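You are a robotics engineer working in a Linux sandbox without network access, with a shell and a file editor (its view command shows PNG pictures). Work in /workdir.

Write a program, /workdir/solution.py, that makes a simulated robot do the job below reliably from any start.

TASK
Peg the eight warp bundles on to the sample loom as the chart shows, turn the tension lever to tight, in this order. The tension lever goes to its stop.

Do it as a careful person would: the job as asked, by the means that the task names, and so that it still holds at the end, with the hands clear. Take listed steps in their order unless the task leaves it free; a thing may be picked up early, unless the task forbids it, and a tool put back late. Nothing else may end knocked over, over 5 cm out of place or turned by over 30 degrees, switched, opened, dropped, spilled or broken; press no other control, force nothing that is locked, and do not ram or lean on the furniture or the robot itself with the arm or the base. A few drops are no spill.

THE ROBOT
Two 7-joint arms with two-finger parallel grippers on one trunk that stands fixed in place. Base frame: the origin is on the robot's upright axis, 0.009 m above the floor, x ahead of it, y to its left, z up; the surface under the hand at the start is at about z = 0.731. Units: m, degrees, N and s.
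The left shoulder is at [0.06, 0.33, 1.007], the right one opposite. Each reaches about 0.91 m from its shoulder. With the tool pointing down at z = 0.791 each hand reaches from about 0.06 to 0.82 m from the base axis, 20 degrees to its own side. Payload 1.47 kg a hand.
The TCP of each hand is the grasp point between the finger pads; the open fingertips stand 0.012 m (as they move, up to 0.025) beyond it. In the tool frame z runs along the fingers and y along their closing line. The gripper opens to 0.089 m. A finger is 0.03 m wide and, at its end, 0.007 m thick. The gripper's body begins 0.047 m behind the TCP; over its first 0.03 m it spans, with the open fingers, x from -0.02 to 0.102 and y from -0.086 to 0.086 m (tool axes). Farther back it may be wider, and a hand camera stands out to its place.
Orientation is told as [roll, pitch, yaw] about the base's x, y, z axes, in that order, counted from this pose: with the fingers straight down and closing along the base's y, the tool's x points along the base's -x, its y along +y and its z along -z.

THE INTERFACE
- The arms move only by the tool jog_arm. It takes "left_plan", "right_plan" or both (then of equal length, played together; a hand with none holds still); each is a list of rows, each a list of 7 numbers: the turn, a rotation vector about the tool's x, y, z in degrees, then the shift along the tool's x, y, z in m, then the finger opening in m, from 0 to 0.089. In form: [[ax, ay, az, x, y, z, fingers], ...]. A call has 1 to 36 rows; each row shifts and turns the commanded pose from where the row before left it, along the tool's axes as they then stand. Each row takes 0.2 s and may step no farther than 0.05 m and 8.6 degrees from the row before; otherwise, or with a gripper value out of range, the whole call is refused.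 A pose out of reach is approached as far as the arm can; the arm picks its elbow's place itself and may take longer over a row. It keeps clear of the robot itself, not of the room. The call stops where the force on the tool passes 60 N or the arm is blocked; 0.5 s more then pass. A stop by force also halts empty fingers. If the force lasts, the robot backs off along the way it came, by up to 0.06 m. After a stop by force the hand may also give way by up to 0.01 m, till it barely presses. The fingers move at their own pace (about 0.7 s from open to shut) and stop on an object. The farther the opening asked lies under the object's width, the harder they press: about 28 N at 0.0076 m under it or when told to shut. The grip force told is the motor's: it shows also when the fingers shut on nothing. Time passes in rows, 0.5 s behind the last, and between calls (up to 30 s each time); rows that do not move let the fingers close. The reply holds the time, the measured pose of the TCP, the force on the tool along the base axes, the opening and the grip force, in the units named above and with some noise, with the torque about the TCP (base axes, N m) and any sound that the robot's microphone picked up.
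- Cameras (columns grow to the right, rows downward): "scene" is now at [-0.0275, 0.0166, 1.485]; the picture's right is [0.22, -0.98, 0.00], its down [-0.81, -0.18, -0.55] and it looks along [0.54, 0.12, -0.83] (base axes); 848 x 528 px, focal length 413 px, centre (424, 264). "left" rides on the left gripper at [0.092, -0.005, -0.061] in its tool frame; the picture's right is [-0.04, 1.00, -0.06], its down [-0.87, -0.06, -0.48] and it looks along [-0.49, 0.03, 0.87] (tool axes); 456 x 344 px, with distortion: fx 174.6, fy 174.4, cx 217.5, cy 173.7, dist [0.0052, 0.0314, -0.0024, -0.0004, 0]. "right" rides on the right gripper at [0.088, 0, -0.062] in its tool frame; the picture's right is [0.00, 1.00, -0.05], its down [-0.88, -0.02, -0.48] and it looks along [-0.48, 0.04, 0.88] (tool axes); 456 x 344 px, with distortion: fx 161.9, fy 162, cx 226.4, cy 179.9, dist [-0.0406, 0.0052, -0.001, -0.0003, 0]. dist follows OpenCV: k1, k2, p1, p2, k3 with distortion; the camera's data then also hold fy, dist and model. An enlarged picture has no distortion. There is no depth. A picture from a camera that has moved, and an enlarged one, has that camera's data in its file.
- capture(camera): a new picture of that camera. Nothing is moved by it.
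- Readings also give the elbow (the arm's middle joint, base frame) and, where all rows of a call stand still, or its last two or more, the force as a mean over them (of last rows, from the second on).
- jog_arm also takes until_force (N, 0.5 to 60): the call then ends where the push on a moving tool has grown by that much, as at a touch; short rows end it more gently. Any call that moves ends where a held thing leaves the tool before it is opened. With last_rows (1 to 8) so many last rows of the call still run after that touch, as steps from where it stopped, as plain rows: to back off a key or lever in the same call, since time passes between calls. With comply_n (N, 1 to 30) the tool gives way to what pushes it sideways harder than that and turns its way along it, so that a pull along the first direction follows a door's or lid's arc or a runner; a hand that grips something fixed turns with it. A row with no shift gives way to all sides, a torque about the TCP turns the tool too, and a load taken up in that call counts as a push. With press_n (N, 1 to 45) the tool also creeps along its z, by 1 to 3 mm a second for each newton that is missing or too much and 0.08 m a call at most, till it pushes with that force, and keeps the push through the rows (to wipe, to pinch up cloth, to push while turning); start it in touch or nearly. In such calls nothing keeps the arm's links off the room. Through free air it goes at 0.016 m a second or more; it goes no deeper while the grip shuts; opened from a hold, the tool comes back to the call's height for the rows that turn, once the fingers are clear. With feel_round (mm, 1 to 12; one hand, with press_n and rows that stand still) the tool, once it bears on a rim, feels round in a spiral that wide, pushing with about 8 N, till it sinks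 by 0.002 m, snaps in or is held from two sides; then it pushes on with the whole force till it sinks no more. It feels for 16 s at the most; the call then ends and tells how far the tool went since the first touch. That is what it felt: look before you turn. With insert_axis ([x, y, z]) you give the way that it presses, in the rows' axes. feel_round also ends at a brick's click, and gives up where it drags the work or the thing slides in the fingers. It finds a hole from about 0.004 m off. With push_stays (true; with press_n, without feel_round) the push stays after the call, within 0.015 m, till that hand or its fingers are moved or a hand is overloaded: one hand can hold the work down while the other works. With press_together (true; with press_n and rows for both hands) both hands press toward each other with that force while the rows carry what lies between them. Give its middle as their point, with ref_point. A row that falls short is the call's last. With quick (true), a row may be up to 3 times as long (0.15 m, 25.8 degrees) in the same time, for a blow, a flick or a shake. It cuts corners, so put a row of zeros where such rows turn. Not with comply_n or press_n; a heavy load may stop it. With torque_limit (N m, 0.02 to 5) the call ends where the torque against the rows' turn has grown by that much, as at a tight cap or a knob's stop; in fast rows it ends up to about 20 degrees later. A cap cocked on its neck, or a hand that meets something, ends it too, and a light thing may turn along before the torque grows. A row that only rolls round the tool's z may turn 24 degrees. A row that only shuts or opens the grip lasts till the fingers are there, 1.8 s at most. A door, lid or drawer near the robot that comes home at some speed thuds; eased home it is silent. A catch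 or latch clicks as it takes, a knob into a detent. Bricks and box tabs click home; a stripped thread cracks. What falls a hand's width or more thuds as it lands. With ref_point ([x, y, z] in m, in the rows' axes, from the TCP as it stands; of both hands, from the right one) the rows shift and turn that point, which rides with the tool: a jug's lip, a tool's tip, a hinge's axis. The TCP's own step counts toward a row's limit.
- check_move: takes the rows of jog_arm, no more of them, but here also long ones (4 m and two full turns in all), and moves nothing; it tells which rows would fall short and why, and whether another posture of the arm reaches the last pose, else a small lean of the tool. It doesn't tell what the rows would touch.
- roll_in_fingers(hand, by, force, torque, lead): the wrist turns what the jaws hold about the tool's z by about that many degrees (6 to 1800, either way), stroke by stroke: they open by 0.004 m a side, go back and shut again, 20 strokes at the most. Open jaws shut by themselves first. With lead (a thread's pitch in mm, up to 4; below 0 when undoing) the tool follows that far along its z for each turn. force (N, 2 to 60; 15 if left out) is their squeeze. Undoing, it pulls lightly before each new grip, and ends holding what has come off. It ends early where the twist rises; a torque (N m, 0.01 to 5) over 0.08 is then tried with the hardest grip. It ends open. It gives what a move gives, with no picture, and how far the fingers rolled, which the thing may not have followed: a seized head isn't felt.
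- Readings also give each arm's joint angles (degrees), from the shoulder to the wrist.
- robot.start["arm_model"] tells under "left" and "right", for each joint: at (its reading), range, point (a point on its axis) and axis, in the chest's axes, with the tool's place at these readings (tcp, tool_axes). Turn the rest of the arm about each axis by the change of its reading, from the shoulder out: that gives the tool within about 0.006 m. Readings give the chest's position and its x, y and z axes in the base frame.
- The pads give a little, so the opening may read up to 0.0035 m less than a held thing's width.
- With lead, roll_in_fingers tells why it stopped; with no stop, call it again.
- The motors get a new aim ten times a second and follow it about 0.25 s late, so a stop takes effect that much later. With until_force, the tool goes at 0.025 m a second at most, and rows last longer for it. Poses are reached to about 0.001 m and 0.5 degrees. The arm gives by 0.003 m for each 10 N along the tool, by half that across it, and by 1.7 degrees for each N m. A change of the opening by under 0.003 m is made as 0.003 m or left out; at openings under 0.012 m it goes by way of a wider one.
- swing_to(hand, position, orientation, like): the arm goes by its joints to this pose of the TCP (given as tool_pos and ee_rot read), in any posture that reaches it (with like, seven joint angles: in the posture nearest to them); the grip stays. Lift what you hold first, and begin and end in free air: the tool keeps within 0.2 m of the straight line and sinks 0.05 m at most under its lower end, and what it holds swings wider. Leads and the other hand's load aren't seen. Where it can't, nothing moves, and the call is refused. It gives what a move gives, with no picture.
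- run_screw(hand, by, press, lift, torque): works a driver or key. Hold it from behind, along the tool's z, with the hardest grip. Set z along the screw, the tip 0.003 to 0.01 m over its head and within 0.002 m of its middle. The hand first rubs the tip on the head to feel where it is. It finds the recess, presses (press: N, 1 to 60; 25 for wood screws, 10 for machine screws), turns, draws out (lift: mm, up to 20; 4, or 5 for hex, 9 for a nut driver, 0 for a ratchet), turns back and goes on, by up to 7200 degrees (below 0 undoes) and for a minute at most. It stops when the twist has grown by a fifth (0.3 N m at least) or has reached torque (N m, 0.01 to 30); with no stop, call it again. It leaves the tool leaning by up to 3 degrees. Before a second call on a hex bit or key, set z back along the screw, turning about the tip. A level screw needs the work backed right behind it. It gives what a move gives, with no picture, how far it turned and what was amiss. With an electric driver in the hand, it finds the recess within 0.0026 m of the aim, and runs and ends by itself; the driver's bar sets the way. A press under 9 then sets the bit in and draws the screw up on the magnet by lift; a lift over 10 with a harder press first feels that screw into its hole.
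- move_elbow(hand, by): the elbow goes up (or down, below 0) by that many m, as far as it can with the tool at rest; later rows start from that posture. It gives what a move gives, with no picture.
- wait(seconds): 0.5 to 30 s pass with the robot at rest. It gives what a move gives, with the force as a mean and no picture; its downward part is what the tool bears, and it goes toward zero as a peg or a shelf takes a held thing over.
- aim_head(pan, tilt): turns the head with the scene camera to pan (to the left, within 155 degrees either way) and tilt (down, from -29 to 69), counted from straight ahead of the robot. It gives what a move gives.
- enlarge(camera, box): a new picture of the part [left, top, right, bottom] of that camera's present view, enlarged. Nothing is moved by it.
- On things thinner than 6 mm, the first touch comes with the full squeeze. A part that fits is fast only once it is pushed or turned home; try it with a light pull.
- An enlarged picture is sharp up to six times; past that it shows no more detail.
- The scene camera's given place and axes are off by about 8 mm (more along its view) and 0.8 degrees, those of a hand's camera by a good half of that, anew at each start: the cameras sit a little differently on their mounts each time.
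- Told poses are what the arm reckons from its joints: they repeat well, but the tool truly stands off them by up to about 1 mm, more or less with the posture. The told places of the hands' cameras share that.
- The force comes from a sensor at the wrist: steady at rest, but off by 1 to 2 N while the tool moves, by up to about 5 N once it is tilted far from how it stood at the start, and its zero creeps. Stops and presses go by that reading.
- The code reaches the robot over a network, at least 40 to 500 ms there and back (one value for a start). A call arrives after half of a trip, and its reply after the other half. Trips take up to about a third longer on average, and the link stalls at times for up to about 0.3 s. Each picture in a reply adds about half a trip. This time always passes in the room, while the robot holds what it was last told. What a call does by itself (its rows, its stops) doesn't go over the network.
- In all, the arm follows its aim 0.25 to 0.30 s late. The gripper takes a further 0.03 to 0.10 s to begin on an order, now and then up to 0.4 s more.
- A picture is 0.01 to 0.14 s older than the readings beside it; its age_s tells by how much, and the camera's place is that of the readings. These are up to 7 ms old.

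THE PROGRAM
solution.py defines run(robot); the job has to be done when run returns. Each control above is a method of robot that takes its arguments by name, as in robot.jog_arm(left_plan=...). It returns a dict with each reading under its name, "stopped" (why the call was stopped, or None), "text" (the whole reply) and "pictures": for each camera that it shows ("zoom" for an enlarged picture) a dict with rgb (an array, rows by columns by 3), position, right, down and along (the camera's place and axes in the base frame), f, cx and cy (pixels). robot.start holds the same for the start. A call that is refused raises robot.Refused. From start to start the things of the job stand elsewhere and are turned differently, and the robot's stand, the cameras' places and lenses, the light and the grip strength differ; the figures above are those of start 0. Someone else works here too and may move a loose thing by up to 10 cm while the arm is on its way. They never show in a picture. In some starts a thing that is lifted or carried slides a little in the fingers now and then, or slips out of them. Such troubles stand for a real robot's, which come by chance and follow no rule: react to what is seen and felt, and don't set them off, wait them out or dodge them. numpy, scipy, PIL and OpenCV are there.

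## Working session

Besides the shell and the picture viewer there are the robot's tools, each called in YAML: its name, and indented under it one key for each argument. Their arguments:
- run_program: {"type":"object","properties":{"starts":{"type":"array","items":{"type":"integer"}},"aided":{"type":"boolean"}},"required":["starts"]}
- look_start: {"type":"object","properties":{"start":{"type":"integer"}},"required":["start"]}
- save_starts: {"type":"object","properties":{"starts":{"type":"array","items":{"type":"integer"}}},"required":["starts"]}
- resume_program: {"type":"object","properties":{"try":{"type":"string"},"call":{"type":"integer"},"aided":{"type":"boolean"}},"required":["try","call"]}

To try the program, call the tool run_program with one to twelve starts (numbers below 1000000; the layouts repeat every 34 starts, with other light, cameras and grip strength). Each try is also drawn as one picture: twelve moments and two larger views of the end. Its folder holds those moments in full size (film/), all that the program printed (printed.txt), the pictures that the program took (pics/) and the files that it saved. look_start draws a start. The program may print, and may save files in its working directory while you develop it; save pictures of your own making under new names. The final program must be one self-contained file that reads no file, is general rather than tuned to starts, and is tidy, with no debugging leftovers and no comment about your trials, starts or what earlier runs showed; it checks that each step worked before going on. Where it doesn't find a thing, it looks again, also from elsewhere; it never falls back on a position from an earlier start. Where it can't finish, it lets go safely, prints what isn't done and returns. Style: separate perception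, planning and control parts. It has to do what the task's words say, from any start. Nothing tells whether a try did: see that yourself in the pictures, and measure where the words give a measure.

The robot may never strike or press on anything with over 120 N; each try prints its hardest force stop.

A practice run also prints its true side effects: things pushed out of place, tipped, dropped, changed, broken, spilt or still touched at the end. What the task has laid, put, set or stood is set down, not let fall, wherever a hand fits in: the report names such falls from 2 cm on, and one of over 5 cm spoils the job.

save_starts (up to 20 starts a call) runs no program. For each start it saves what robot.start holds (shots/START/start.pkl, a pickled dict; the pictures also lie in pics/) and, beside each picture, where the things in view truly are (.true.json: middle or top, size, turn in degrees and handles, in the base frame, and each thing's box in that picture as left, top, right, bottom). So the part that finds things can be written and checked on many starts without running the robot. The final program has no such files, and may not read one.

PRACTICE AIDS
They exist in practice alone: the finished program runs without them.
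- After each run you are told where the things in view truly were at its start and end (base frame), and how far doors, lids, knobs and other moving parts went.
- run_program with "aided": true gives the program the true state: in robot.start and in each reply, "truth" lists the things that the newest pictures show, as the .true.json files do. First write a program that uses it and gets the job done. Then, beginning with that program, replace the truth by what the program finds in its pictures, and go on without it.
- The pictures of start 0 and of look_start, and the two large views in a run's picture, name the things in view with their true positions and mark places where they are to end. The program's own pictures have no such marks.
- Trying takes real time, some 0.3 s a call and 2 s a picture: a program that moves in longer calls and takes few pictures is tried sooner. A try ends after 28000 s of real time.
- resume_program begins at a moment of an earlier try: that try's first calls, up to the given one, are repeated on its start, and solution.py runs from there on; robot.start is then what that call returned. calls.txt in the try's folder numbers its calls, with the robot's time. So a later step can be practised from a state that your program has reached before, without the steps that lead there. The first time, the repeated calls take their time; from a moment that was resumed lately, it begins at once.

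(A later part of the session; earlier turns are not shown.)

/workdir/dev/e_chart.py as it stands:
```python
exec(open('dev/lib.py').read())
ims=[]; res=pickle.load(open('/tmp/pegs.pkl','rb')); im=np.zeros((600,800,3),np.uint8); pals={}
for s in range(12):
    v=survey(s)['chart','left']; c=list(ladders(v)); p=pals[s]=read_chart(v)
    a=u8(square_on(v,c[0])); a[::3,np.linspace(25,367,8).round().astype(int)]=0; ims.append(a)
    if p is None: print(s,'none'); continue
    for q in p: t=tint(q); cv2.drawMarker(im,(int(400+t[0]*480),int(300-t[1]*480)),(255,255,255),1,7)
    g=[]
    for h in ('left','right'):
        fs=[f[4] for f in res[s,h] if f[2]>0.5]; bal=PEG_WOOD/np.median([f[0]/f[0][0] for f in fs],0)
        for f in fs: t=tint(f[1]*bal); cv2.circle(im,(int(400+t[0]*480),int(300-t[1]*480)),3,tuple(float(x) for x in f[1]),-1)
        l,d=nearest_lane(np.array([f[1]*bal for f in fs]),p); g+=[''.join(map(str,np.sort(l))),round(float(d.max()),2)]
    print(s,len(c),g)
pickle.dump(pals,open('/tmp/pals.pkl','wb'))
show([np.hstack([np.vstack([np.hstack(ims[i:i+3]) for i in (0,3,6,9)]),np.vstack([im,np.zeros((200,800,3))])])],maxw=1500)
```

```bash
cd /workdir && cat src/a_head.py src/b_view.py src/c_loom.py src/d_peg.py
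```

```text
"""Warp the sample loom as its chart shows, then pull the tension lever to tight.

One hand lifts a bundle off the table. Its pegs hang head down, so each hand in turn catches one
from below, along the peg's axis. Both hands then lay the cord into its lane and press the pegs home.
Lengths are in metres and angles in degrees; poses are 4 x 4 matrices in the base frame.
"""
import itertools
from dataclasses import dataclass, field

import cv2
import numpy as np
from scipy import ndimage, optimize
from scipy.spatial import cKDTree
from scipy.spatial.transform import Rotation

X, Y, Z = np.eye(3)


# ======================================================================================
# Geometry
# ======================================================================================

def norm(v):
    return np.linalg.norm(v, axis=-1)


def unit(v):
    v = np.asarray(v, float)
    return v / np.maximum(np.linalg.norm(v, axis=-1, keepdims=True), 1e-12)


def turn(axis, degrees):
    return Rotation.from_rotvec(unit(axis) * degrees, degrees=True).as_matrix()


def rotvec(matrix):
    return Rotation.from_matrix(matrix).as_rotvec(degrees=True)


def wrap(degrees):
    return (degrees + 180.0) % 360.0 - 180.0


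def heading(v):
    return np.degrees(np.arctan2(v[1], v[0]))


def angle_between(a, b):
    return np.degrees(np.arccos(np.clip(unit(a) @ unit(b), -1.0, 1.0)))


def roll_pitch_yaw(matrix):
    yaw = heading(matrix[:, 0])
    rest = turn(Z, -yaw) @ matrix
    return np.array([heading([rest[1, 1], -rest[1, 2]]), heading([rest[0, 0], -rest[2, 0]]), yaw])


def pose_of(position=(0.0, 0.0, 0.0), axes=np.eye(3)):
    pose = np.eye(4)
    pose[:3, :3], pose[:3, 3] = axes, position
    return pose


def inverse(pose):
    return pose_of(-pose[:3, :3].T @ pose[:3, 3], pose[:3, :3].T)


def apply(pose, points):
    return np.asarray(points, float) @ pose[:3, :3].T + pose[:3, 3]


def shifted(pose, by):
    return pose_of(pose[:3, 3] + by, pose[:3, :3])


def at_height(pose, z):
    return shifted(pose, (z - pose[2, 3]) * Z)


def blend(a, b, share):
    between = Rotation.from_rotvec(share * rotvec(a[:3, :3].T @ b[:3, :3]), degrees=True).as_matrix()
    return pose_of(a[:3, 3] + share * (b[:3, 3] - a[:3, 3]), a[:3, :3] @ between)


def axes_from(z, x):
    """Right-handed axes with this z and an x as near as can be to the one given."""
    z = unit(z)
    y = unit(np.cross(z, x))
    return np.column_stack([np.cross(y, z), y, z])


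def lattice(*ticks):
    return np.stack(np.meshgrid(*ticks, indexing="ij"), -1)


FINGERS_DOWN = axes_from(-Z, -X)


# ======================================================================================
# Perception: pictures
# ======================================================================================

@dataclass
class View:
    """A picture without distortion; the pose's axes are its right, down and along."""
    rgb: np.ndarray
    pose: np.ndarray
    f: float
    centre: np.ndarray

    @property
    def eye(self):
        return self.pose[:3, 3]

    def seen_from(self, pose):
        return View(self.rgb, pose, self.f, self.centre)

    def within(self, frame):
        """The same picture, for points given in this frame."""
        return self.seen_from(inverse(frame) @ self.pose)

    def project(self, points):
        local = (np.asarray(points, float) - self.eye) @ self.pose[:3, :3]
        return self.f * local[..., :2] / np.maximum(local[..., 2:], 1e-4) + self.centre

    def rays(self, pixels):
        flat = (np.asarray(pixels, float) - self.centre) / self.f
        return unit(np.concatenate([flat, np.ones_like(flat[..., :1])], -1) @ self.pose[:3, :3].T)

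    def on_level(self, pixels, z):
        rays = self.rays(pixels)
        return self.eye + rays * ((z - self.eye[2]) / rays[..., 2])[..., None]

    def shows(self, points, margin=0.0):
        pixels = self.project(points)
        return np.all((pixels >= margin) & (pixels <= np.array(self.rgb.shape[1::-1]) - 1 - margin), -1)

    def colours(self, points):
        """Colours seen at a two-dimensional array of points."""
        return sample(self.rgb, self.project(points))


def sample(image, pixels):
    return cv2.remap(image, np.clip(pixels, -9.0, 9999.0).astype(np.float32), None, cv2.INTER_LINEAR,
                     borderMode=cv2.BORDER_REPLICATE)


def blur(image, sigma):
    return cv2.GaussianBlur(image.astype(np.float32), (0, 0), sigma)


def disc(radius):
    ticks = np.arange(-int(radius), int(radius) + 1)
    return (norm(lattice(ticks, ticks)) <= radius).astype(np.uint8)


def peaks(score, spacing, least):
    """Row and column of the local maxima, best first."""
    found = np.argwhere((score >= ndimage.maximum_filter(score, spacing)) & (score > least))
    return found[np.argsort(-score[tuple(found.T)])]


def camera_pose(picture):
    axes = np.column_stack([picture["right"], picture["down"], picture["along"]])
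    return pose_of(picture["position"], Rotation.from_matrix(axes).as_matrix())


def view_of(picture):
    return View(picture["rgb"].astype(np.float32), camera_pose(picture), float(picture["f"]),
                np.array([picture["cx"], picture["cy"]]) - 0.5)


def stitch(whole, parts):
    """One sharp view from a wide picture and enlargements of its parts, evened out in exposure."""
    scale = min(part.f for part in parts) / whole.f

    def spread(view, image):
        zoom = scale * whole.f / view.f
        matrix = np.column_stack([zoom * np.eye(2), scale * whole.centre - zoom * view.centre])
        return cv2.warpAffine(image, matrix, tuple(int(scale * (n - 1)) for n in whole.rgb.shape[1::-1]))

    base = spread(whole, whole.rgb)
    rgb = base.copy()
    for part in parts:
        inside = cv2.erode(spread(part, np.ones(part.rgb.shape[:2], np.float32)), disc(3)) > 0.99
        sharp = spread(part, part.rgb)[inside]
        ranks = np.linspace(1, 99, 15)
        levels = [np.r_[0.0, np.percentile(pixels, ranks), 400.0] for pixels in (sharp, base[inside])]
        rgb[inside] = np.interp(sharp, *levels)
    return View(rgb, whole.pose, scale * whole.f, scale * whole.centre)


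# ======================================================================================
# Perception: the loom
# ======================================================================================

LANES = 8
APRON, BACK = 0, 1
HOLE_RADIUS = 0.005
USUAL_PITCH = 0.03
ROUGH_BAR_HEIGHT = 0.80


@dataclass
class Loom:
    """Its frame lies on the apron bar's top amid the holes, x toward the back bar, y toward lane 1."""
    frame: np.ndarray
    pitch: float
    span: float

    @staticmethod
    def from_numbers(numbers):
        return Loom(pose_of(numbers[:3], turn(Z, np.degrees(numbers[3]))), *numbers[4:6])

    def numbers(self):
        return np.r_[self.frame[:3, 3], np.radians(self.yaw), self.pitch, self.span]

    @property
    def yaw(self):
        return heading(self.frame[:3, 0])

    @property
    def holes(self):
        """Indexed by bar and lane."""
        across = np.outer((LANES - 1) / 2 - np.arange(LANES), Y) * self.pitch
        return apply(self.frame, np.stack([across, across + self.span * X]))

    def point(self, x, y, z):
        return apply(self.frame, [x, y, z])

    def local(self, points):
        return apply(inverse(self.frame), points)


def centre_hole(view, guess):
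    """The middle of the round hole near this point, on the point's level; None if there is none.

    A hole's bush may mirror the light, so it is told from the wood by any change of colour.
    """
    angles = np.linspace(0.0, 2 * np.pi, 32, endpoint=False)
    spokes = np.column_stack([np.cos(angles), np.sin(angles), 0 * angles])
    radii = np.linspace(0.001, 0.0075, 53)
    terms = np.column_stack([spokes[:, :2], np.ones(len(spokes))])
    for _ in range(3):
        if not view.shows(guess + radii[-1] * spokes).all():
            return None
        rgb = view.colours(guess + spokes[:, None] * radii[:, None])
        change = norm(rgb - np.median(rgb[:, -6:], (0, 1)))
        contrast = np.median(change[:, :12])
        wood = (change < 0.5 * contrast) & (radii > 0.002)
        wood[:, -1] = True
        edge = radii[wood.argmax(1)]
        fit = np.linalg.lstsq(terms, edge, rcond=None)[0]
        guess = guess + [fit[0], fit[1], 0.0]
    is_round = np.std(edge - terms @ fit) < 0.0004 and abs(fit[2] - HOLE_RADIUS) < 0.0012
    return guess if is_round and contrast > 15 else None


def hole_spots(view, middle, reach):
    """Points of the level through `middle` that look like holes."""
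    ticks = np.arange(-reach, reach, 0.001)
    points = middle + lattice(ticks, ticks, [0.0])[:, :, 0]
    rgb = view.colours(points)
    greyness = cv2.morphologyEx(blur(rgb[..., 0] - rgb[..., 2], 1.0), cv2.MORPH_BLACKHAT, disc(7.5))
    spots = [centre_hole(view, points[i, j]) for i, j in peaks(blur(greyness, 2.0) * view.shows(points), 9, 10.0)[:250]]
    return np.array([spot for spot in spots if spot is not None]).reshape(-1, 3)


def find_loom(view, middle):
    """The loom as two parallel rows of eight evenly spaced holes; None if they are not in view."""
    spots = hole_spots(view, middle, 0.36)
    if len(spots) < 2 * LANES - 2:
        return None
    tree = cKDTree(spots)
    rows = []
    for left, right in itertools.permutations(spots, 2):
        if 0.17 < norm(left - right) < 0.26 and abs(wrap(heading(left - right) - 90.0)) < 50.0:
            hits = np.sum(tree.query(np.linspace(left, right, LANES))[0] < 0.002)
            if hits >= LANES - 1:
                rows.append((hits, (left + right) / 2, left - right))
    best, most = None, 0
    for (hits, apron, across), (more_hits, back, _) in itertools.permutations(rows, 2):
        frame = pose_of(apron, turn(Z, heading(across) - 90.0))
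        span, offset, _ = apply(inverse(frame), back)
        if 0.17 < span < 0.29 and abs(offset) < 0.012 and hits + more_hits > most:
            scale = USUAL_PITCH * (LANES - 1) / norm(across)
            frame[:3, 3] = view.eye + scale * (apron - view.eye)
            best, most = Loom(frame, USUAL_PITCH, scale * span), hits + more_hits
    return best


def sight_holes(view, loom):
    """Pairs of a hole's flat index and its pixel, for the holes found near where they should be."""
    spots = hole_spots(view, loom.holes.mean((0, 1)), 0.19)
    if len(spots) < 4:
        return []
    tree, found = cKDTree(spots), []
    for bar, row in enumerate(loom.holes):
        offsets = [d for d in (spots[:, None] - row).reshape(-1, 3) if norm(d) < 0.025] + [np.zeros(3)]
        offset = max(offsets, key=lambda d: np.sum(tree.query(row + d)[0] < 0.009) - 30 * norm(d))
        gaps, nearest = tree.query(row + offset)
        if np.sum(gaps < 0.011) >= 3:
            found += [(bar * LANES + lane, view.project(spots[nearest[lane]])) for lane in np.flatnonzero(gaps < 0.011)]
    return found


def adjust(loom, sightings):
    """Fit the loom and the error of each camera's mount to holes sighted from many sides.

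    sightings maps a camera to pairs of a view and what sight_holes found in it.
    Returns the loom, each camera's correction and the typical miss in metres.
    """
    def corrections(numbers):
        return {camera: pose_of(six[:3], Rotation.from_rotvec(six[3:]).as_matrix())
                for camera, six in zip(sightings, numbers[6:].reshape(-1, 6))}

    def misses(numbers):
        holes = Loom.from_numbers(numbers).holes.reshape(-1, 3)
        result = []
        for camera, correction in corrections(numbers).items():
            for view, found in sightings[camera]:
                points = holes[[k for k, _ in found]]
                error = view.seen_from(view.pose @ correction).project(points) - [pixel for _, pixel in found]
                result.append((error * norm(points - view.eye)[:, None] / view.f).ravel())
        return np.concatenate(result)

    likely = np.r_[loom.numbers()[:4], USUAL_PITCH, loom.span, np.zeros(6 * len(sightings))]
    spread = np.r_[[0.05] * 4, 0.0003, 0.01, np.tile([0.004] * 3 + [0.01] * 3, len(sightings))]
    fit = optimize.least_squares(lambda n: np.r_[misses(n) / 0.001, (n - likely) / spread], likely,
                                 loss="soft_l1", x_scale=0.001)
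    return Loom.from_numbers(fit.x), corrections(fit.x), float(np.median(np.abs(misses(fit.x))))


# ======================================================================================
# Perception: one peg
# ======================================================================================

# Along a peg's axis, counted from the face of its flange that seats on a bar.
PIN_TIP, FLANGE_BACK, BAND, HEAD_FOOT, HEAD_END = 0.014, -0.003, -0.007, -0.012, -0.032
PIN_RADIUS, BAND_RADIUS, PEG_RADIUS = 0.004, 0.0073, 0.008
HEAD_MIDDLE = (HEAD_FOOT + HEAD_END) / 2

# Place along the axis, radius, and whether the ring shows as a sharp edge.
PEG_RINGS = np.array([
    (HEAD_END, 0.006, 0), (HEAD_END + 0.0006, 0.0074, 0), (HEAD_END + 0.002, PEG_RADIUS, 0),
    (HEAD_FOOT, PEG_RADIUS, 1), (BAND - 0.0019, 0.004, 0), (BAND - 0.0018, BAND_RADIUS, 1),
    (BAND + 0.0018, BAND_RADIUS, 1), (BAND + 0.0019, 0.004, 0), (FLANGE_BACK - 0.0001, 0.004, 0),
    (FLANGE_BACK, PEG_RADIUS, 1), (0.0, PEG_RADIUS, 1), (0.0001, PIN_RADIUS, 0),
    (PIN_TIP - 0.002, PIN_RADIUS, 0), (PIN_TIP, 0.0027, 1)])


@dataclass
class Peg:
    """The middle of its seating face, and the direction in which its pin points."""
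    seat: np.ndarray
    axis: np.ndarray

    def at(self, along):
        return self.seat + np.multiply.outer(along, self.axis)

    def moved(self, pose):
        return Peg(apply(pose, self.seat), pose[:3, :3] @ self.axis)

    @property
    def ends(self):
        return self.at([HEAD_END, PIN_TIP])

    def facing(self, eye):
        """Its frame, with z along the pin and x toward the eye."""
        return pose_of(self.seat, axes_from(self.axis, eye - self.seat))

    def gap(self, other):
        return float(norm(self.ends - other.ends).max())


def peg_edges(peg, eye, inner):
    """Points and directions of the peg's outline as seen from the eye; with `inner`, of its other edges too."""
    frame = peg.facing(eye)
    eye = apply(inverse(frame), eye)
    along, radius, sharp = PEG_RINGS.T
    angles = np.linspace(0.0, 2 * np.pi, 28, endpoint=False)
    spokes = np.column_stack([np.cos(angles), np.sin(angles), 0 * angles])
    rings = radius[:, None, None] * spokes + along[:, None, None] * Z
    slopes = np.vstack([[0.0, 1.0], np.diff(PEG_RINGS[:, :2], axis=0), [0.0, -1.0]])
    faces = slopes[:, 0, None, None] * spokes - slopes[:, 1, None, None] * Z
    before, after = (np.sum(face * (eye - rings), -1) > 0 for face in (faces[:-1], faces[1:]))
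    outer = (along < HEAD_FOOT) | (along >= 0.0) & (radius != PIN_RADIUS) | (along > 0.01)
    shown = (before != after) & outer[:, None] | (before | after) & (inner * sharp[:, None] > 0)
    points, directions = [rings[shown]], [np.broadcast_to(np.cross(Z, spokes), rings.shape)[shown]]
    for first, last, r in ((HEAD_END + 0.003, HEAD_FOOT, PEG_RADIUS), (FLANGE_BACK + 0.001, 0.0, PEG_RADIUS),
                           (0.001, PIN_TIP - 0.0015, PIN_RADIUS)):
        for side in (-1.0, 1.0):
            cosine = min(r / max(eye[0], 1e-6), 1.0)
            line = r * np.array([cosine, side * np.sqrt(1 - cosine ** 2), 0.0]) + np.outer(np.arange(first, last, 0.0012), Z)
            points.append(line)
            directions.append(0 * line + Z)
    points, directions = np.vstack(points), np.vstack(directions)
    sight = points[:, None] + unit(eye - points)[:, None] * np.geomspace(0.0007, 0.045, 30)[:, None]
    clear = np.all(norm(sight[..., :2]) > np.interp(sight[..., 2], along, radius, 0.0, 0.0) - 0.0001, 1)
    return apply(frame, points[clear]), directions[clear] @ frame[:3, :3].T


def match_edges(view, peg, reach):
    """Points of the peg's edges, their normals in the picture, the nearest real edges, and how distinct these are."""
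    points, directions = peg_edges(peg, view.eye, inner=reach < 0.0012)
    pixels = view.project(points)
    normals = unit(view.project(points + 1e-4 * directions) - pixels) @ [[0.0, 1.0], [-1.0, 0.0]]
    reach = max(reach * view.f / norm(peg.seat - view.eye), 1.5)
    steps = np.linspace(-1.0, 1.0, 41) * reach
    half = max(0.8, reach / 20)
    ahead, behind = (np.sqrt(sample(view.rgb, pixels[:, None] + (steps + d)[:, None] * normals[:, None]) + 4.0)
                     for d in (half, -half))
    change = ndimage.gaussian_filter1d(norm(ahead - behind), 10.0 / reach, axis=1)
    best = np.argmax(change * np.exp(-0.7 * (steps / reach) ** 2), 1)
    distinct = np.clip(change[np.arange(len(best)), best] - 0.5, 0.0, 1.0)
    return points, normals, pixels + steps[best, None] * normals, distinct * view.shows(points, 2) * (best % 40 > 0)


def snap_peg(views, peg, expect, reaches):
    """Draw the peg's edges on to those near them in the pictures; returns the peg and the share that fit."""
    for reach in reaches:
        matches = [match_edges(view, peg, reach) for view in views]
        frame = peg.facing(views[0].eye)

        def motion(five):
            tilt = Rotation.from_rotvec(np.r_[five[3:], 0.0] / 0.02).as_matrix()
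            return frame @ pose_of(five[:3], tilt) @ inverse(frame)

        def misses(five):
            moved = motion(five)
            gaps = [np.sum((view.project(apply(moved, points)) - found) * normals, 1) * norm(peg.seat - view.eye) / view.f
                    for view, (points, normals, found, _) in zip(views, matches)]
            return np.concatenate([np.concatenate(gaps) / reach, five / 0.02, expect(peg.moved(moved))])

        distinct = np.concatenate([match[3] for match in matches])
        edges, five = slice(len(distinct)), np.zeros(5)
        now = misses(five)
        slopes = np.column_stack([(misses(d) - now) / 1e-5 for d in 1e-5 * np.eye(5)])
        weights = np.ones(len(now))
        for _ in range(5):
            weights[edges] = distinct / np.sqrt(1.0 + (3.0 * (now + slopes @ five)[edges]) ** 2)
            five = -np.linalg.lstsq(slopes * weights[:, None], now * weights, rcond=None)[0]
        peg = peg.moved(motion(five))
    return peg, float(np.mean(distinct * np.exp(-(reach * (now + slopes @ five)[edges] / 0.0004) ** 2)))


def fit_peg(views, guess, expect=lambda peg: []):
    """The peg near this guess that suits the pictures best, and how well it does (0 to 1).

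    `expect` gives a peg's misses against what else is known of it, in standard deviations.
    The rings at its neck are easily taken for each other, so the fit starts from several tilts and shifts.
    """
    rough, _ = snap_peg(views, guess, expect, (0.003, 0.003, 0.002, 0.0015))
    fits = []
    for origin, tilt, slide in [(guess, 0, 0.0), *itertools.product([rough], range(-20, 21, 10), (-0.0017, 0.0, 0.0017))]:
        axis = turn(origin.facing(views[0].eye)[:3, 1], tilt) @ origin.axis
        peg, share = snap_peg(views, Peg(origin.at(HEAD_FOOT + slide) - HEAD_FOOT * axis, axis), expect,
                              (0.0011, 0.0011, 0.0008, 0.0006))
        fits.append((peg, share - 0.005 * np.sum(np.square(expect(peg)))))
    return max(fits, key=lambda fit: fit[1])


def seek_peg(view, guesses, reach, expect=lambda peg: []):
    """Search the picture for a peg turned like one of the guesses and within reach of it."""
    grain = 0.0005
    depth = (guesses[0].seat - view.eye) @ view.pose[:3, 2]
    zoom = depth / grain / view.f
    tones = blur(np.sqrt(cv2.resize(view.rgb, None, fx=zoom, fy=zoom, interpolation=cv2.INTER_AREA) + 4.0), 0.7)
    down, right = np.gradient(tones, axis=(0, 1))
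    span = int(reach / grain)
    edges = [np.pad(blur(np.clip(2.5 * norm(np.cos(a) * right + np.sin(a) * down) - 0.3, 0.0, 1.0), 1.0), 2 * span)
             for a in np.arange(8) * np.pi / 8]
    edges = [edge - 0.7 * edges[k - 4] for k, edge in enumerate(edges)]
    candidates = []
    for guess in guesses:
        points, directions = peg_edges(guess, view.eye, inner=True)
        pixels = view.project(points)
        kinds = np.round(heading((view.project(points + 1e-4 * directions) - pixels).T) / 22.5 + 4).astype(int) % 8
        corners = np.clip(np.round(zoom * pixels) + span, 0, np.array(edges[0].shape[::-1]) - 2 * span).astype(int)
        score = sum(edges[k][i:i + 2 * span, j:j + 2 * span] for k, (j, i) in zip(kinds, corners)) / len(points)
        for i, j in peaks(score, 9, 0.0)[:2]:
            candidates.append((score[i, j], guess.moved(pose_of(view.pose[:3, :2] @ [j - span, i - span] * grain))))
    best = [peg for _, peg in sorted(candidates, key=lambda candidate: -candidate[0])[:4]]
    return max((fit_peg([view], peg, expect) for peg in best + guesses[:1]), key=lambda fit: fit[1])
```

```bash
cd /workdir && cat src/e_chart.py src/f_table.py src/g_lever.py src/m_kin.py
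```

```text
# ======================================================================================
# Perception: the chart and its colours
# ======================================================================================

PEG_WOOD = np.array([1.0, 0.85, 0.68])


def tint(rgb):
    """Colour apart from brightness: the direction is the hue, the length grows with saturation."""
    red, green, blue = np.moveaxis(rgb / (np.sum(rgb, -1, keepdims=True) + 1e-6), -1, 0)
    chroma = np.stack([red - green, (red + green) / 2 - blue], -1)
    return chroma / np.sqrt(norm(chroma) + 0.1)[..., None]


def nearest_lane(rgb, palette):
    """The lane whose colour this is, and how far off it is."""
    gaps = norm(tint(rgb)[..., None, :] - tint(palette))
    return gaps.argmin(-1), gaps.min(-1)


def ladders(view):
    """Outlines of shapes on bright ground that enclose a row of large cells, as the chart's drawing does."""
    whiteness = blur(view.rgb, 0.5).min(-1)
    whiteness /= cv2.dilate(blur(whiteness, 1.5), disc(22)) + 1.0
    for level in np.arange(0.9, 0.5, -0.04):
        ink = cv2.dilate((whiteness < level).astype(np.uint8), disc(1))
        outlines, family = cv2.findContours(ink, cv2.RETR_CCOMP, cv2.CHAIN_APPROX_NONE)
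        areas = np.array([cv2.contourArea(outline) for outline in outlines])
        for k in np.flatnonzero((areas > 0.015 * ink.size) & (areas < 0.8 * ink.size)):
            if np.sum((family[0, :, 3] == k) & (areas > 0.02 * areas[k])) >= LANES - 3:
                yield outlines[k]


def square_on(view, outline):
    """The drawing between the outer corners of its two bars, seen from the front; None if it has no bars."""
    inside = cv2.drawContours(np.zeros(view.rgb.shape[:2], np.uint8), [outline], 0, 1, -1)
    tints = tint(blur(view.rgb, 0.6))
    rim = cv2.erode(inside, disc(3)) > cv2.erode(inside, disc(7))
    bars = cv2.morphologyEx(inside * (norm(tints - np.median(tints[rim], 0)) < 0.12), cv2.MORPH_OPEN, disc(1.5))
    if bars.sum() < 0.1 * inside.sum():
        return None
    corners = cv2.approxPolyN(cv2.findNonZero(bars).astype(np.float32), 4).reshape(-1, 2)
    rays = view.rays(corners)
    up, right, _ = ((rays - rays.mean(0)) @ axes_from(rays.mean(0), Z)).T
    clockwise = corners[np.argsort(np.arctan2(right, up) % (2 * np.pi))]
    matrix = cv2.getPerspectiveTransform(clockwise, np.float32([[400, 0], [400, 200], [0, 200], [0, 0]]))
    return cv2.warpPerspective(view.rgb, matrix, (400, 200))


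def read_chart(view):
    """The colours of lanes 1 to 8 against the white of the paper; None if the chart is not in view."""
    for outline in ladders(view):
        drawing = square_on(view, outline)
        if drawing is None:
            continue
        across = np.median(drawing[np.r_[48:64, 136:152]], 0)
        dots = ndimage.gaussian_filter1d(drawing[np.r_[29:37, 164:172]].mean((0, 2)), 4.0)
        stripes = max((np.linspace(first, last, LANES).round().astype(int)
                       for first in range(20, 37) for last in range(365, 382)), key=lambda columns: dots[columns].sum())
        paper = np.median(across[stripes[:, None] + np.arange(-18, -12)], 1)
        palette = np.median(across[stripes[:, None] + np.arange(-2, 3)], 1) / (paper + 1.0)
        is_plain = norm(tint(paper) - tint(paper).mean(0)).max() < 0.06
        is_dotted = np.all(dots[stripes] > 1.15 * dots[stripes - 18])
        if is_plain and is_dotted and min(norm(a - b) for a, b in itertools.combinations(tint(palette), 2)) > 0.1:
            return palette
    return None


# ======================================================================================
# Perception: the bundles on the table (all in the loom's frame)
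# ======================================================================================

TABLE = -0.075
LYING = TABLE + 0.011
CELL = 0.001
PLAN = lattice(np.arange(-0.14, 0.42, CELL), np.arange(-0.70, 0.70, CELL), [LYING])[:, :, 0]
LOOM_AREA = (np.abs(PLAN[..., 1]) < 0.155) & (np.abs(PLAN[..., 0] - 0.10) < 0.175)


@dataclass
class Bundle:
    """What is seen of one bundle: its pegs, points of its cord, and the lanes of those that lie across it."""
    lane: int
    pegs: list
    cord: np.ndarray
    under: set


def cells(points):
    """The indices into PLAN of these points."""
    index = np.round((np.asarray(points) - PLAN[0, 0])[..., :2] / CELL).astype(int)
    return tuple(np.moveaxis(np.clip(index, 0, np.array(PLAN.shape[:2]) - 1), -1, 0))


def footprint(points):
    """The cells of PLAN within the hull of these points."""
    hull = cv2.convexHull(np.column_stack(cells(points)[::-1]).astype(np.int32))
    return cv2.fillConvexPoly(np.zeros(PLAN.shape[:2], np.uint8), hull, 1) > 0


def grown(mask, by):
    return cv2.dilate(mask.astype(np.uint8), disc(by / CELL)) > 0


def lying(peg):
    return [(peg.at(HEAD_FOOT)[2] - LYING) / 0.005, peg.axis[2] / 0.15]


def peg_colours(view, peg):
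    """The colours of the peg's head, band and pin, on the side that faces the eye."""
    frame = peg.facing(view.eye)
    angles = np.radians(np.linspace(-40, 40, 9))
    spokes = np.column_stack([np.cos(angles), np.sin(angles), 0 * angles])
    parts = ((PEG_RADIUS, HEAD_FOOT - 0.008, HEAD_FOOT - 0.002), (BAND_RADIUS, BAND - 0.0007, BAND + 0.0007),
             (PIN_RADIUS, 0.006, PIN_TIP - 0.003))
    return [np.median(view.colours(apply(frame, radius * spokes[:, None] + np.outer(np.linspace(first, last, 5), Z))),
                      (0, 1)) + 1.0 for radius, first, last in parts]


def peg_stencil(direction):
    """Weights that answer to a bright peg, pointing this way, on a darker ground."""
    ticks = np.arange(-34, 35) * CELL
    along, across = np.moveaxis(lattice(ticks, ticks) @ turn(Z, direction)[:2, :2], -1, 0)
    along, across = along + HEAD_FOOT, np.abs(across)
    stencil = np.zeros(along.shape, np.float32)
    for first, last, radius, beyond in ((HEAD_END, HEAD_FOOT, PEG_RADIUS, along < 0.0),
                                        (0.002, PIN_TIP, PIN_RADIUS, along > 0.003)):
        outside = np.maximum(np.maximum(first - along, along - last), across - radius)
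        body, halo = (outside < -0.001) & (outside > -0.005), (outside > 0.001) & (outside < 0.004) & beyond
        halo &= (across > radius) | (np.abs(along - BAND) > 0.01)
        stencil += body / body.sum() - halo / halo.sum()
    return stencil


def find_pegs(view, area, level=LYING, least=0.55):
    """The pegs that lie in this area of PLAN."""
    window = ndimage.find_objects(grown(area, 0.02).astype(int))[0]
    points = PLAN[window] + (level - LYING) * Z
    rgb = view.colours(points) + 8.0
    tone = np.log(np.minimum(rgb[..., 0], 1.25 * rgb[..., 1]))
    directions = np.arange(0, 360, 12)
    answers = []
    for direction in directions:
        stencil = peg_stencil(direction)
        mean, square = (cv2.filter2D(image, -1, np.abs(stencil) / 4) for image in (tone, tone ** 2))
        answers.append(cv2.filter2D(tone, -1, stencil / 4) / np.sqrt(np.maximum(square - mean ** 2, 0.0) + 0.1 ** 2))
    pegs = []
    for i, j in peaks(np.max(answers, 0) * (view.shows(points) & area[window]), 9, least)[:40]:
        if any(norm(points[i, j] - peg.at(HEAD_FOOT)) < 0.011 for peg in pegs):
            continue
        axis = turn(Z, directions[np.argmax([answer[i, j] for answer in answers])]) @ X
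        found, share = fit_peg([view], Peg(points[i, j] - HEAD_FOOT * axis, axis), lying)
        if share > 0.53 and all(norm(found.at(HEAD_FOOT) - peg.at(HEAD_FOOT)) > 0.011 for peg in pegs):
            pegs.append(found)
    return pegs


def white_balance(view, pegs):
    """The gains that give the heads of these pegs the colour of their wood."""
    return 170.0 * PEG_WOOD / np.median([peg_colours(view, peg)[0] for peg in pegs], 0)


def cord_lanes(rgb, wood, palette):
    """For each cell the lane of the cord that is seen there, or -1. On the wood of pegs only its colour tells."""
    tones = blur(np.sqrt(rgb + 4.0), 0.6)
    ridge = np.zeros(wood.shape)
    for direction in np.arange(0.0, 180.0, 22.5):
        step = np.round(4.2 * turn(Z, direction)[:2, 0]).astype(int)
        sides = np.maximum(np.roll(tones, step, (0, 1)), np.roll(tones, -step, (0, 1)))
        ridge = np.maximum(ridge, (tones - sides).max(-1))
    lanes, likely = np.full(wood.shape, -1), (ridge > 0.6) | wood
    nearest, gaps = nearest_lane(blur(rgb, 0.7)[likely], palette)
    lanes[likely] = np.where(gaps < np.where(wood[likely], 0.1, 0.15), nearest, -1)
    broad = np.any([ndimage.binary_opening(lanes == lane, np.ones((2, 2))) for lane in np.unique(lanes[wood])], 0)
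    return np.where(broad | ~wood, lanes, -1)


def peg_cells(view, peg):
    """The cells of PLAN that the peg hides from the eye."""
    across = peg.facing(view.eye)[:3, 1]
    parts = (((HEAD_END, 0.0), PEG_RADIUS), ((0.0, PIN_TIP), PIN_RADIUS))
    corners = [np.vstack([peg.at(ends) + side * radius * across for side in (-1, 1)]) for ends, radius in parts]
    return np.any([footprint(view.on_level(view.project(four), LYING)) for four in corners], 0)


def follow_cord(pegs, cord, wood):
    """Join up the pieces of a cord, beginning at its pegs. Returns the cells where it shows and where it is hidden."""
    labels, count = ndimage.label(pegs | grown(cord, CELL), np.ones((3, 3)))
    sizes, anchored = np.bincount(labels[cord & ~wood], minlength=count + 1), set(labels[pegs])
    pieces = {k: np.argwhere(labels == k) for k in anchored | set(np.flatnonzero(sizes >= 22))}
    joined, hidden = [min(anchored)], np.zeros_like(cord)
    while len(joined) < len(pieces):
        tree = cKDTree(np.vstack([pieces[k] for k in joined]))
        k = min(pieces.keys() - joined, key=lambda k: tree.query(pieces[k])[0].min())
        distances, nearest = tree.query(pieces[k])
        if distances.min() * CELL < 0.035:
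            ends = tree.data[nearest[distances.argmin()]], pieces[k][distances.argmin()]
            hidden[tuple(np.linspace(*ends, 40).round().astype(int).T)] = True
        elif k not in anchored:
            del pieces[k]
            continue
        joined.append(k)
    return cord & np.isin(labels, joined), hidden


def find_bundles(view, area, pegs, palette, gains):
    """Sort the pegs by their bands' colours and follow their cords. A long cord counts even with no peg in sight."""
    lanes = [int(nearest_lane(peg_colours(view, peg)[1] * gains, palette)[0]) for peg in pegs]
    pairs = {lane: [peg for peg, its in zip(pegs, lanes) if its == lane] for lane in lanes}
    bodies = {lane: np.any([peg_cells(view, peg) for peg in pair], 0) for lane, pair in pairs.items()}
    wood = grown(np.any([np.zeros_like(area), *bodies.values()], 0), 0.002)
    seen = np.where(view.shows(PLAN) & area, cord_lanes(view.colours(PLAN) * gains, wood, palette), -1)
    cords = {lane: follow_cord(grown(body, 0.002), seen == lane, wood) for lane, body in bodies.items()}
    bundles = []
    for lane, (cord, gaps) in cords.items():
        under = {other for other, (across, _) in cords.items() if other != lane and (
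            np.any(gaps & grown(across, CELL)) or np.sum(gaps & bodies[other]) > 4 or np.sum(across & bodies[lane]) > 12)}
        bundles.append(Bundle(lane, pairs[lane], PLAN[grown(cord | gaps, CELL) & ~bodies[lane]], under))
    for lane in set(range(LANES)) - set(lanes):
        labels, _ = ndimage.label(grown(ndimage.binary_opening(seen == lane, np.ones((2, 2))), CELL))
        sizes = np.bincount(labels[labels > 0], minlength=1)
        if sizes.max() > 350:
            bundles.append(Bundle(lane, [], PLAN[labels == sizes.argmax()], set()))
    return bundles


def rectangle(outline):
    """The frame, with x along its length, and the half sides of the rectangle that fits most of this outline."""
    points = PLAN[outline[:, 0, 1], outline[:, 0, 0]]

    def frame(numbers):
        return pose_of([*numbers[:2], TABLE], turn(Z, np.degrees(numbers[2])))

    def misses(numbers):
        return np.max(np.abs(apply(inverse(frame(numbers)), points)[:, :2]) - numbers[3:], 1)

    length = np.linalg.eigh(np.cov(points.T))[1][:, -1]
    fit = optimize.least_squares(misses, [*points.mean(0)[:2], np.radians(heading(length)), 0.14, 0.10],
                                 loss="cauchy", f_scale=0.003)
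    return frame(fit.x), fit.x[3:]


def find_furniture(view, pegs):
    """The boards in view, and the cells covered by the pale things that stand behind them."""
    rgb = blur(view.colours(PLAN), 1.5)
    taken = np.any([LOOM_AREA] + [peg_cells(view, peg) for peg in pegs], 0)
    usable = view.shows(PLAN) & ~grown(taken, 0.003) & (PLAN[..., 0] > -0.09)
    warmth, brightness = np.log((rgb[..., 0] + 8.0) / (rgb[..., 2] + 8.0)), rgb.min(-1)
    is_table = usable & (warmth < np.percentile(warmth[usable], 40))

    def solid(mask, radius):
        mask = (mask & usable).astype(np.uint8)
        for operation, size in ((cv2.MORPH_OPEN, 0.005), (cv2.MORPH_CLOSE, 0.009), (cv2.MORPH_OPEN, radius)):
            mask = cv2.morphologyEx(mask, operation, disc(size / CELL))
        return mask

    pale = solid((brightness > 1.45 * np.median(brightness[is_table])) & (PLAN[..., 0] > 0.2), 0.008)
    warm = solid(warmth > np.median(warmth[is_table]) + 0.3, 0.012)
    outlines = cv2.findContours(warm, cv2.RETR_EXTERNAL, cv2.CHAIN_APPROX_NONE)[0]
    boards = [rectangle(outline) for outline in outlines if 0.04 < cv2.contourArea(outline) * CELL ** 2 < 0.08]
    return boards, pale > 0


# ======================================================================================
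# Perception: the tension lever (in the loom's frame)
# ======================================================================================

LEVER_PIVOT = np.array([-0.046, -0.157, -0.018])
KNOB_MIDDLE, KNOB_RADIUS = 0.076, 0.012


def lever_angle(view):
    """How far the lever leans toward the back bar, which is its slack side; None if its knob is not seen."""
    angles, scores = np.arange(-50.0, 61.0), []
    for angle in angles:
        lever = Peg(LEVER_PIVOT, turn(Y, angle) @ Z)
        across = np.outer(KNOB_RADIUS * np.array([-1.3, -0.7, 0.0, 0.7, 1.3]), lever.facing(view.eye)[:3, 1])
        knob = np.sqrt(view.colours(lever.at(KNOB_MIDDLE + np.linspace(-0.011, 0.011, 9))[:, None] + across))
        stem = np.sqrt(view.colours(lever.at(np.linspace(0.02, 0.045, 9))[None]))
        colour = np.median(knob[:, 1:-1], (0, 1))
        scores.append(np.minimum(norm(knob[:, [0, -1]] - colour), 3.0).mean() - norm(knob[:, 1:-1] - colour).mean()
                      + np.clip(stem - colour, -1.0, 2.0).mean())
    return angles[ndimage.gaussian_filter1d(scores, 1.5).argmax()] if max(scores) > 2.0 else None


# ======================================================================================
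# Planning: the arms
# ======================================================================================

class Kinematics:
    """One arm's joints, in degrees."""

    def __init__(self, model, chest):
        self.at, self.limits = np.array(model["at"]), np.array(model["range"])
        self.points = apply(chest, model["point"])
        self.axes = unit(np.array(model["axis"]) @ chest[:3, :3].T)
        self.skews = np.array([np.cross(np.eye(3), axis) for axis in self.axes])
        tool_axes = Rotation.from_matrix(np.array(model["tool_axes"]).T).as_matrix()
        self.tool = chest @ pose_of(model["tcp"], tool_axes)
        self.shoulder, self.wrist = self.points[0], apply(inverse(self.tool), self.points[5])

    def forward(self, joints):
        """The tool's pose, and a point and the direction of each joint's axis."""
        moved, points, axes = np.eye(4), [], []
        for angle, point, axis, skew in zip(np.radians(joints - self.at), self.points, self.axes, self.skews):
            points.append(apply(moved, point))
            axes.append(moved[:3, :3] @ axis)
            turned = np.eye(3) + np.sin(angle) * skew + (1 - np.cos(angle)) * skew @ skew
            moved = moved @ pose_of(point - turned @ point, turned)
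        return moved @ self.tool, np.array(points), np.array(axes)

    def solve(self, goal, joints, free=np.ones(7)):
        """The posture nearest to `joints` that reaches the goal, limits aside; None if there is none."""
        for _ in range(50):
            tool, points, axes = self.forward(joints)
            error = np.r_[goal[:3, 3] - tool[:3, 3], 0.3 * np.radians(rotvec(goal[:3, :3] @ tool[:3, :3].T))]
            if norm(error) < 3e-4:
                return joints
            jacobian = np.vstack([np.cross(axes, tool[:3, 3] - points).T, 0.3 * axes.T]) * free
            step = np.degrees(jacobian.T @ np.linalg.solve(jacobian @ jacobian.T + 2e-4 * np.eye(6), error))
            joints = joints + step * min(1.0, 20.0 / np.abs(step).max())
        return None

    def spare(self, joints):
        """How far the posture is from the nearest joint limit."""
        return np.min([joints - self.limits[:, 0], self.limits[:, 1] - joints])

    def elbow_up(self, goal):
        """The posture with the elbow on top and the wrist bent the natural way; None if out of reach."""
        seed = np.array([0.0, 10.0, 0.0, 100.0, 0.0, 80.0, 0.0])
        facing = heading(self.forward(seed)[0][:3, 3] - self.shoulder)
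        wrist = goal[:3, 3] - 0.25 * goal[:3, 2]
        seed[0] = wrap(heading(wrist - self.shoulder) - facing) * np.sign(self.axes[0, 2])
        seeds = [seed + [0, 0, 0, 0, twist, 0, 0] for twist in range(-150, 151, 50)]
        seed = max(seeds, key=lambda joints: self.forward(joints)[0][:3, 2] @ goal[:3, 2])
        tool, _, axes = self.forward(seed)
        seed[6] = heading(tool[:3, :3].T @ goal[:3, 0]) * np.sign(axes[6] @ tool[:3, 2])
        joints = self.solve(goal, seed, free=np.array([1, 1, 0, 1, 1, 1, 1]))
        if joints is None:
            return None
        joints = wrap(joints)
        return joints if self.spare(joints) > 4.0 else None

    def ease(self, goal):
        """How many degrees the arm is from a joint limit or from being stretched out at this pose."""
        joints = self.elbow_up(goal)
        return -90.0 if joints is None else min(self.spare(joints), joints[3] - 20.0)
```

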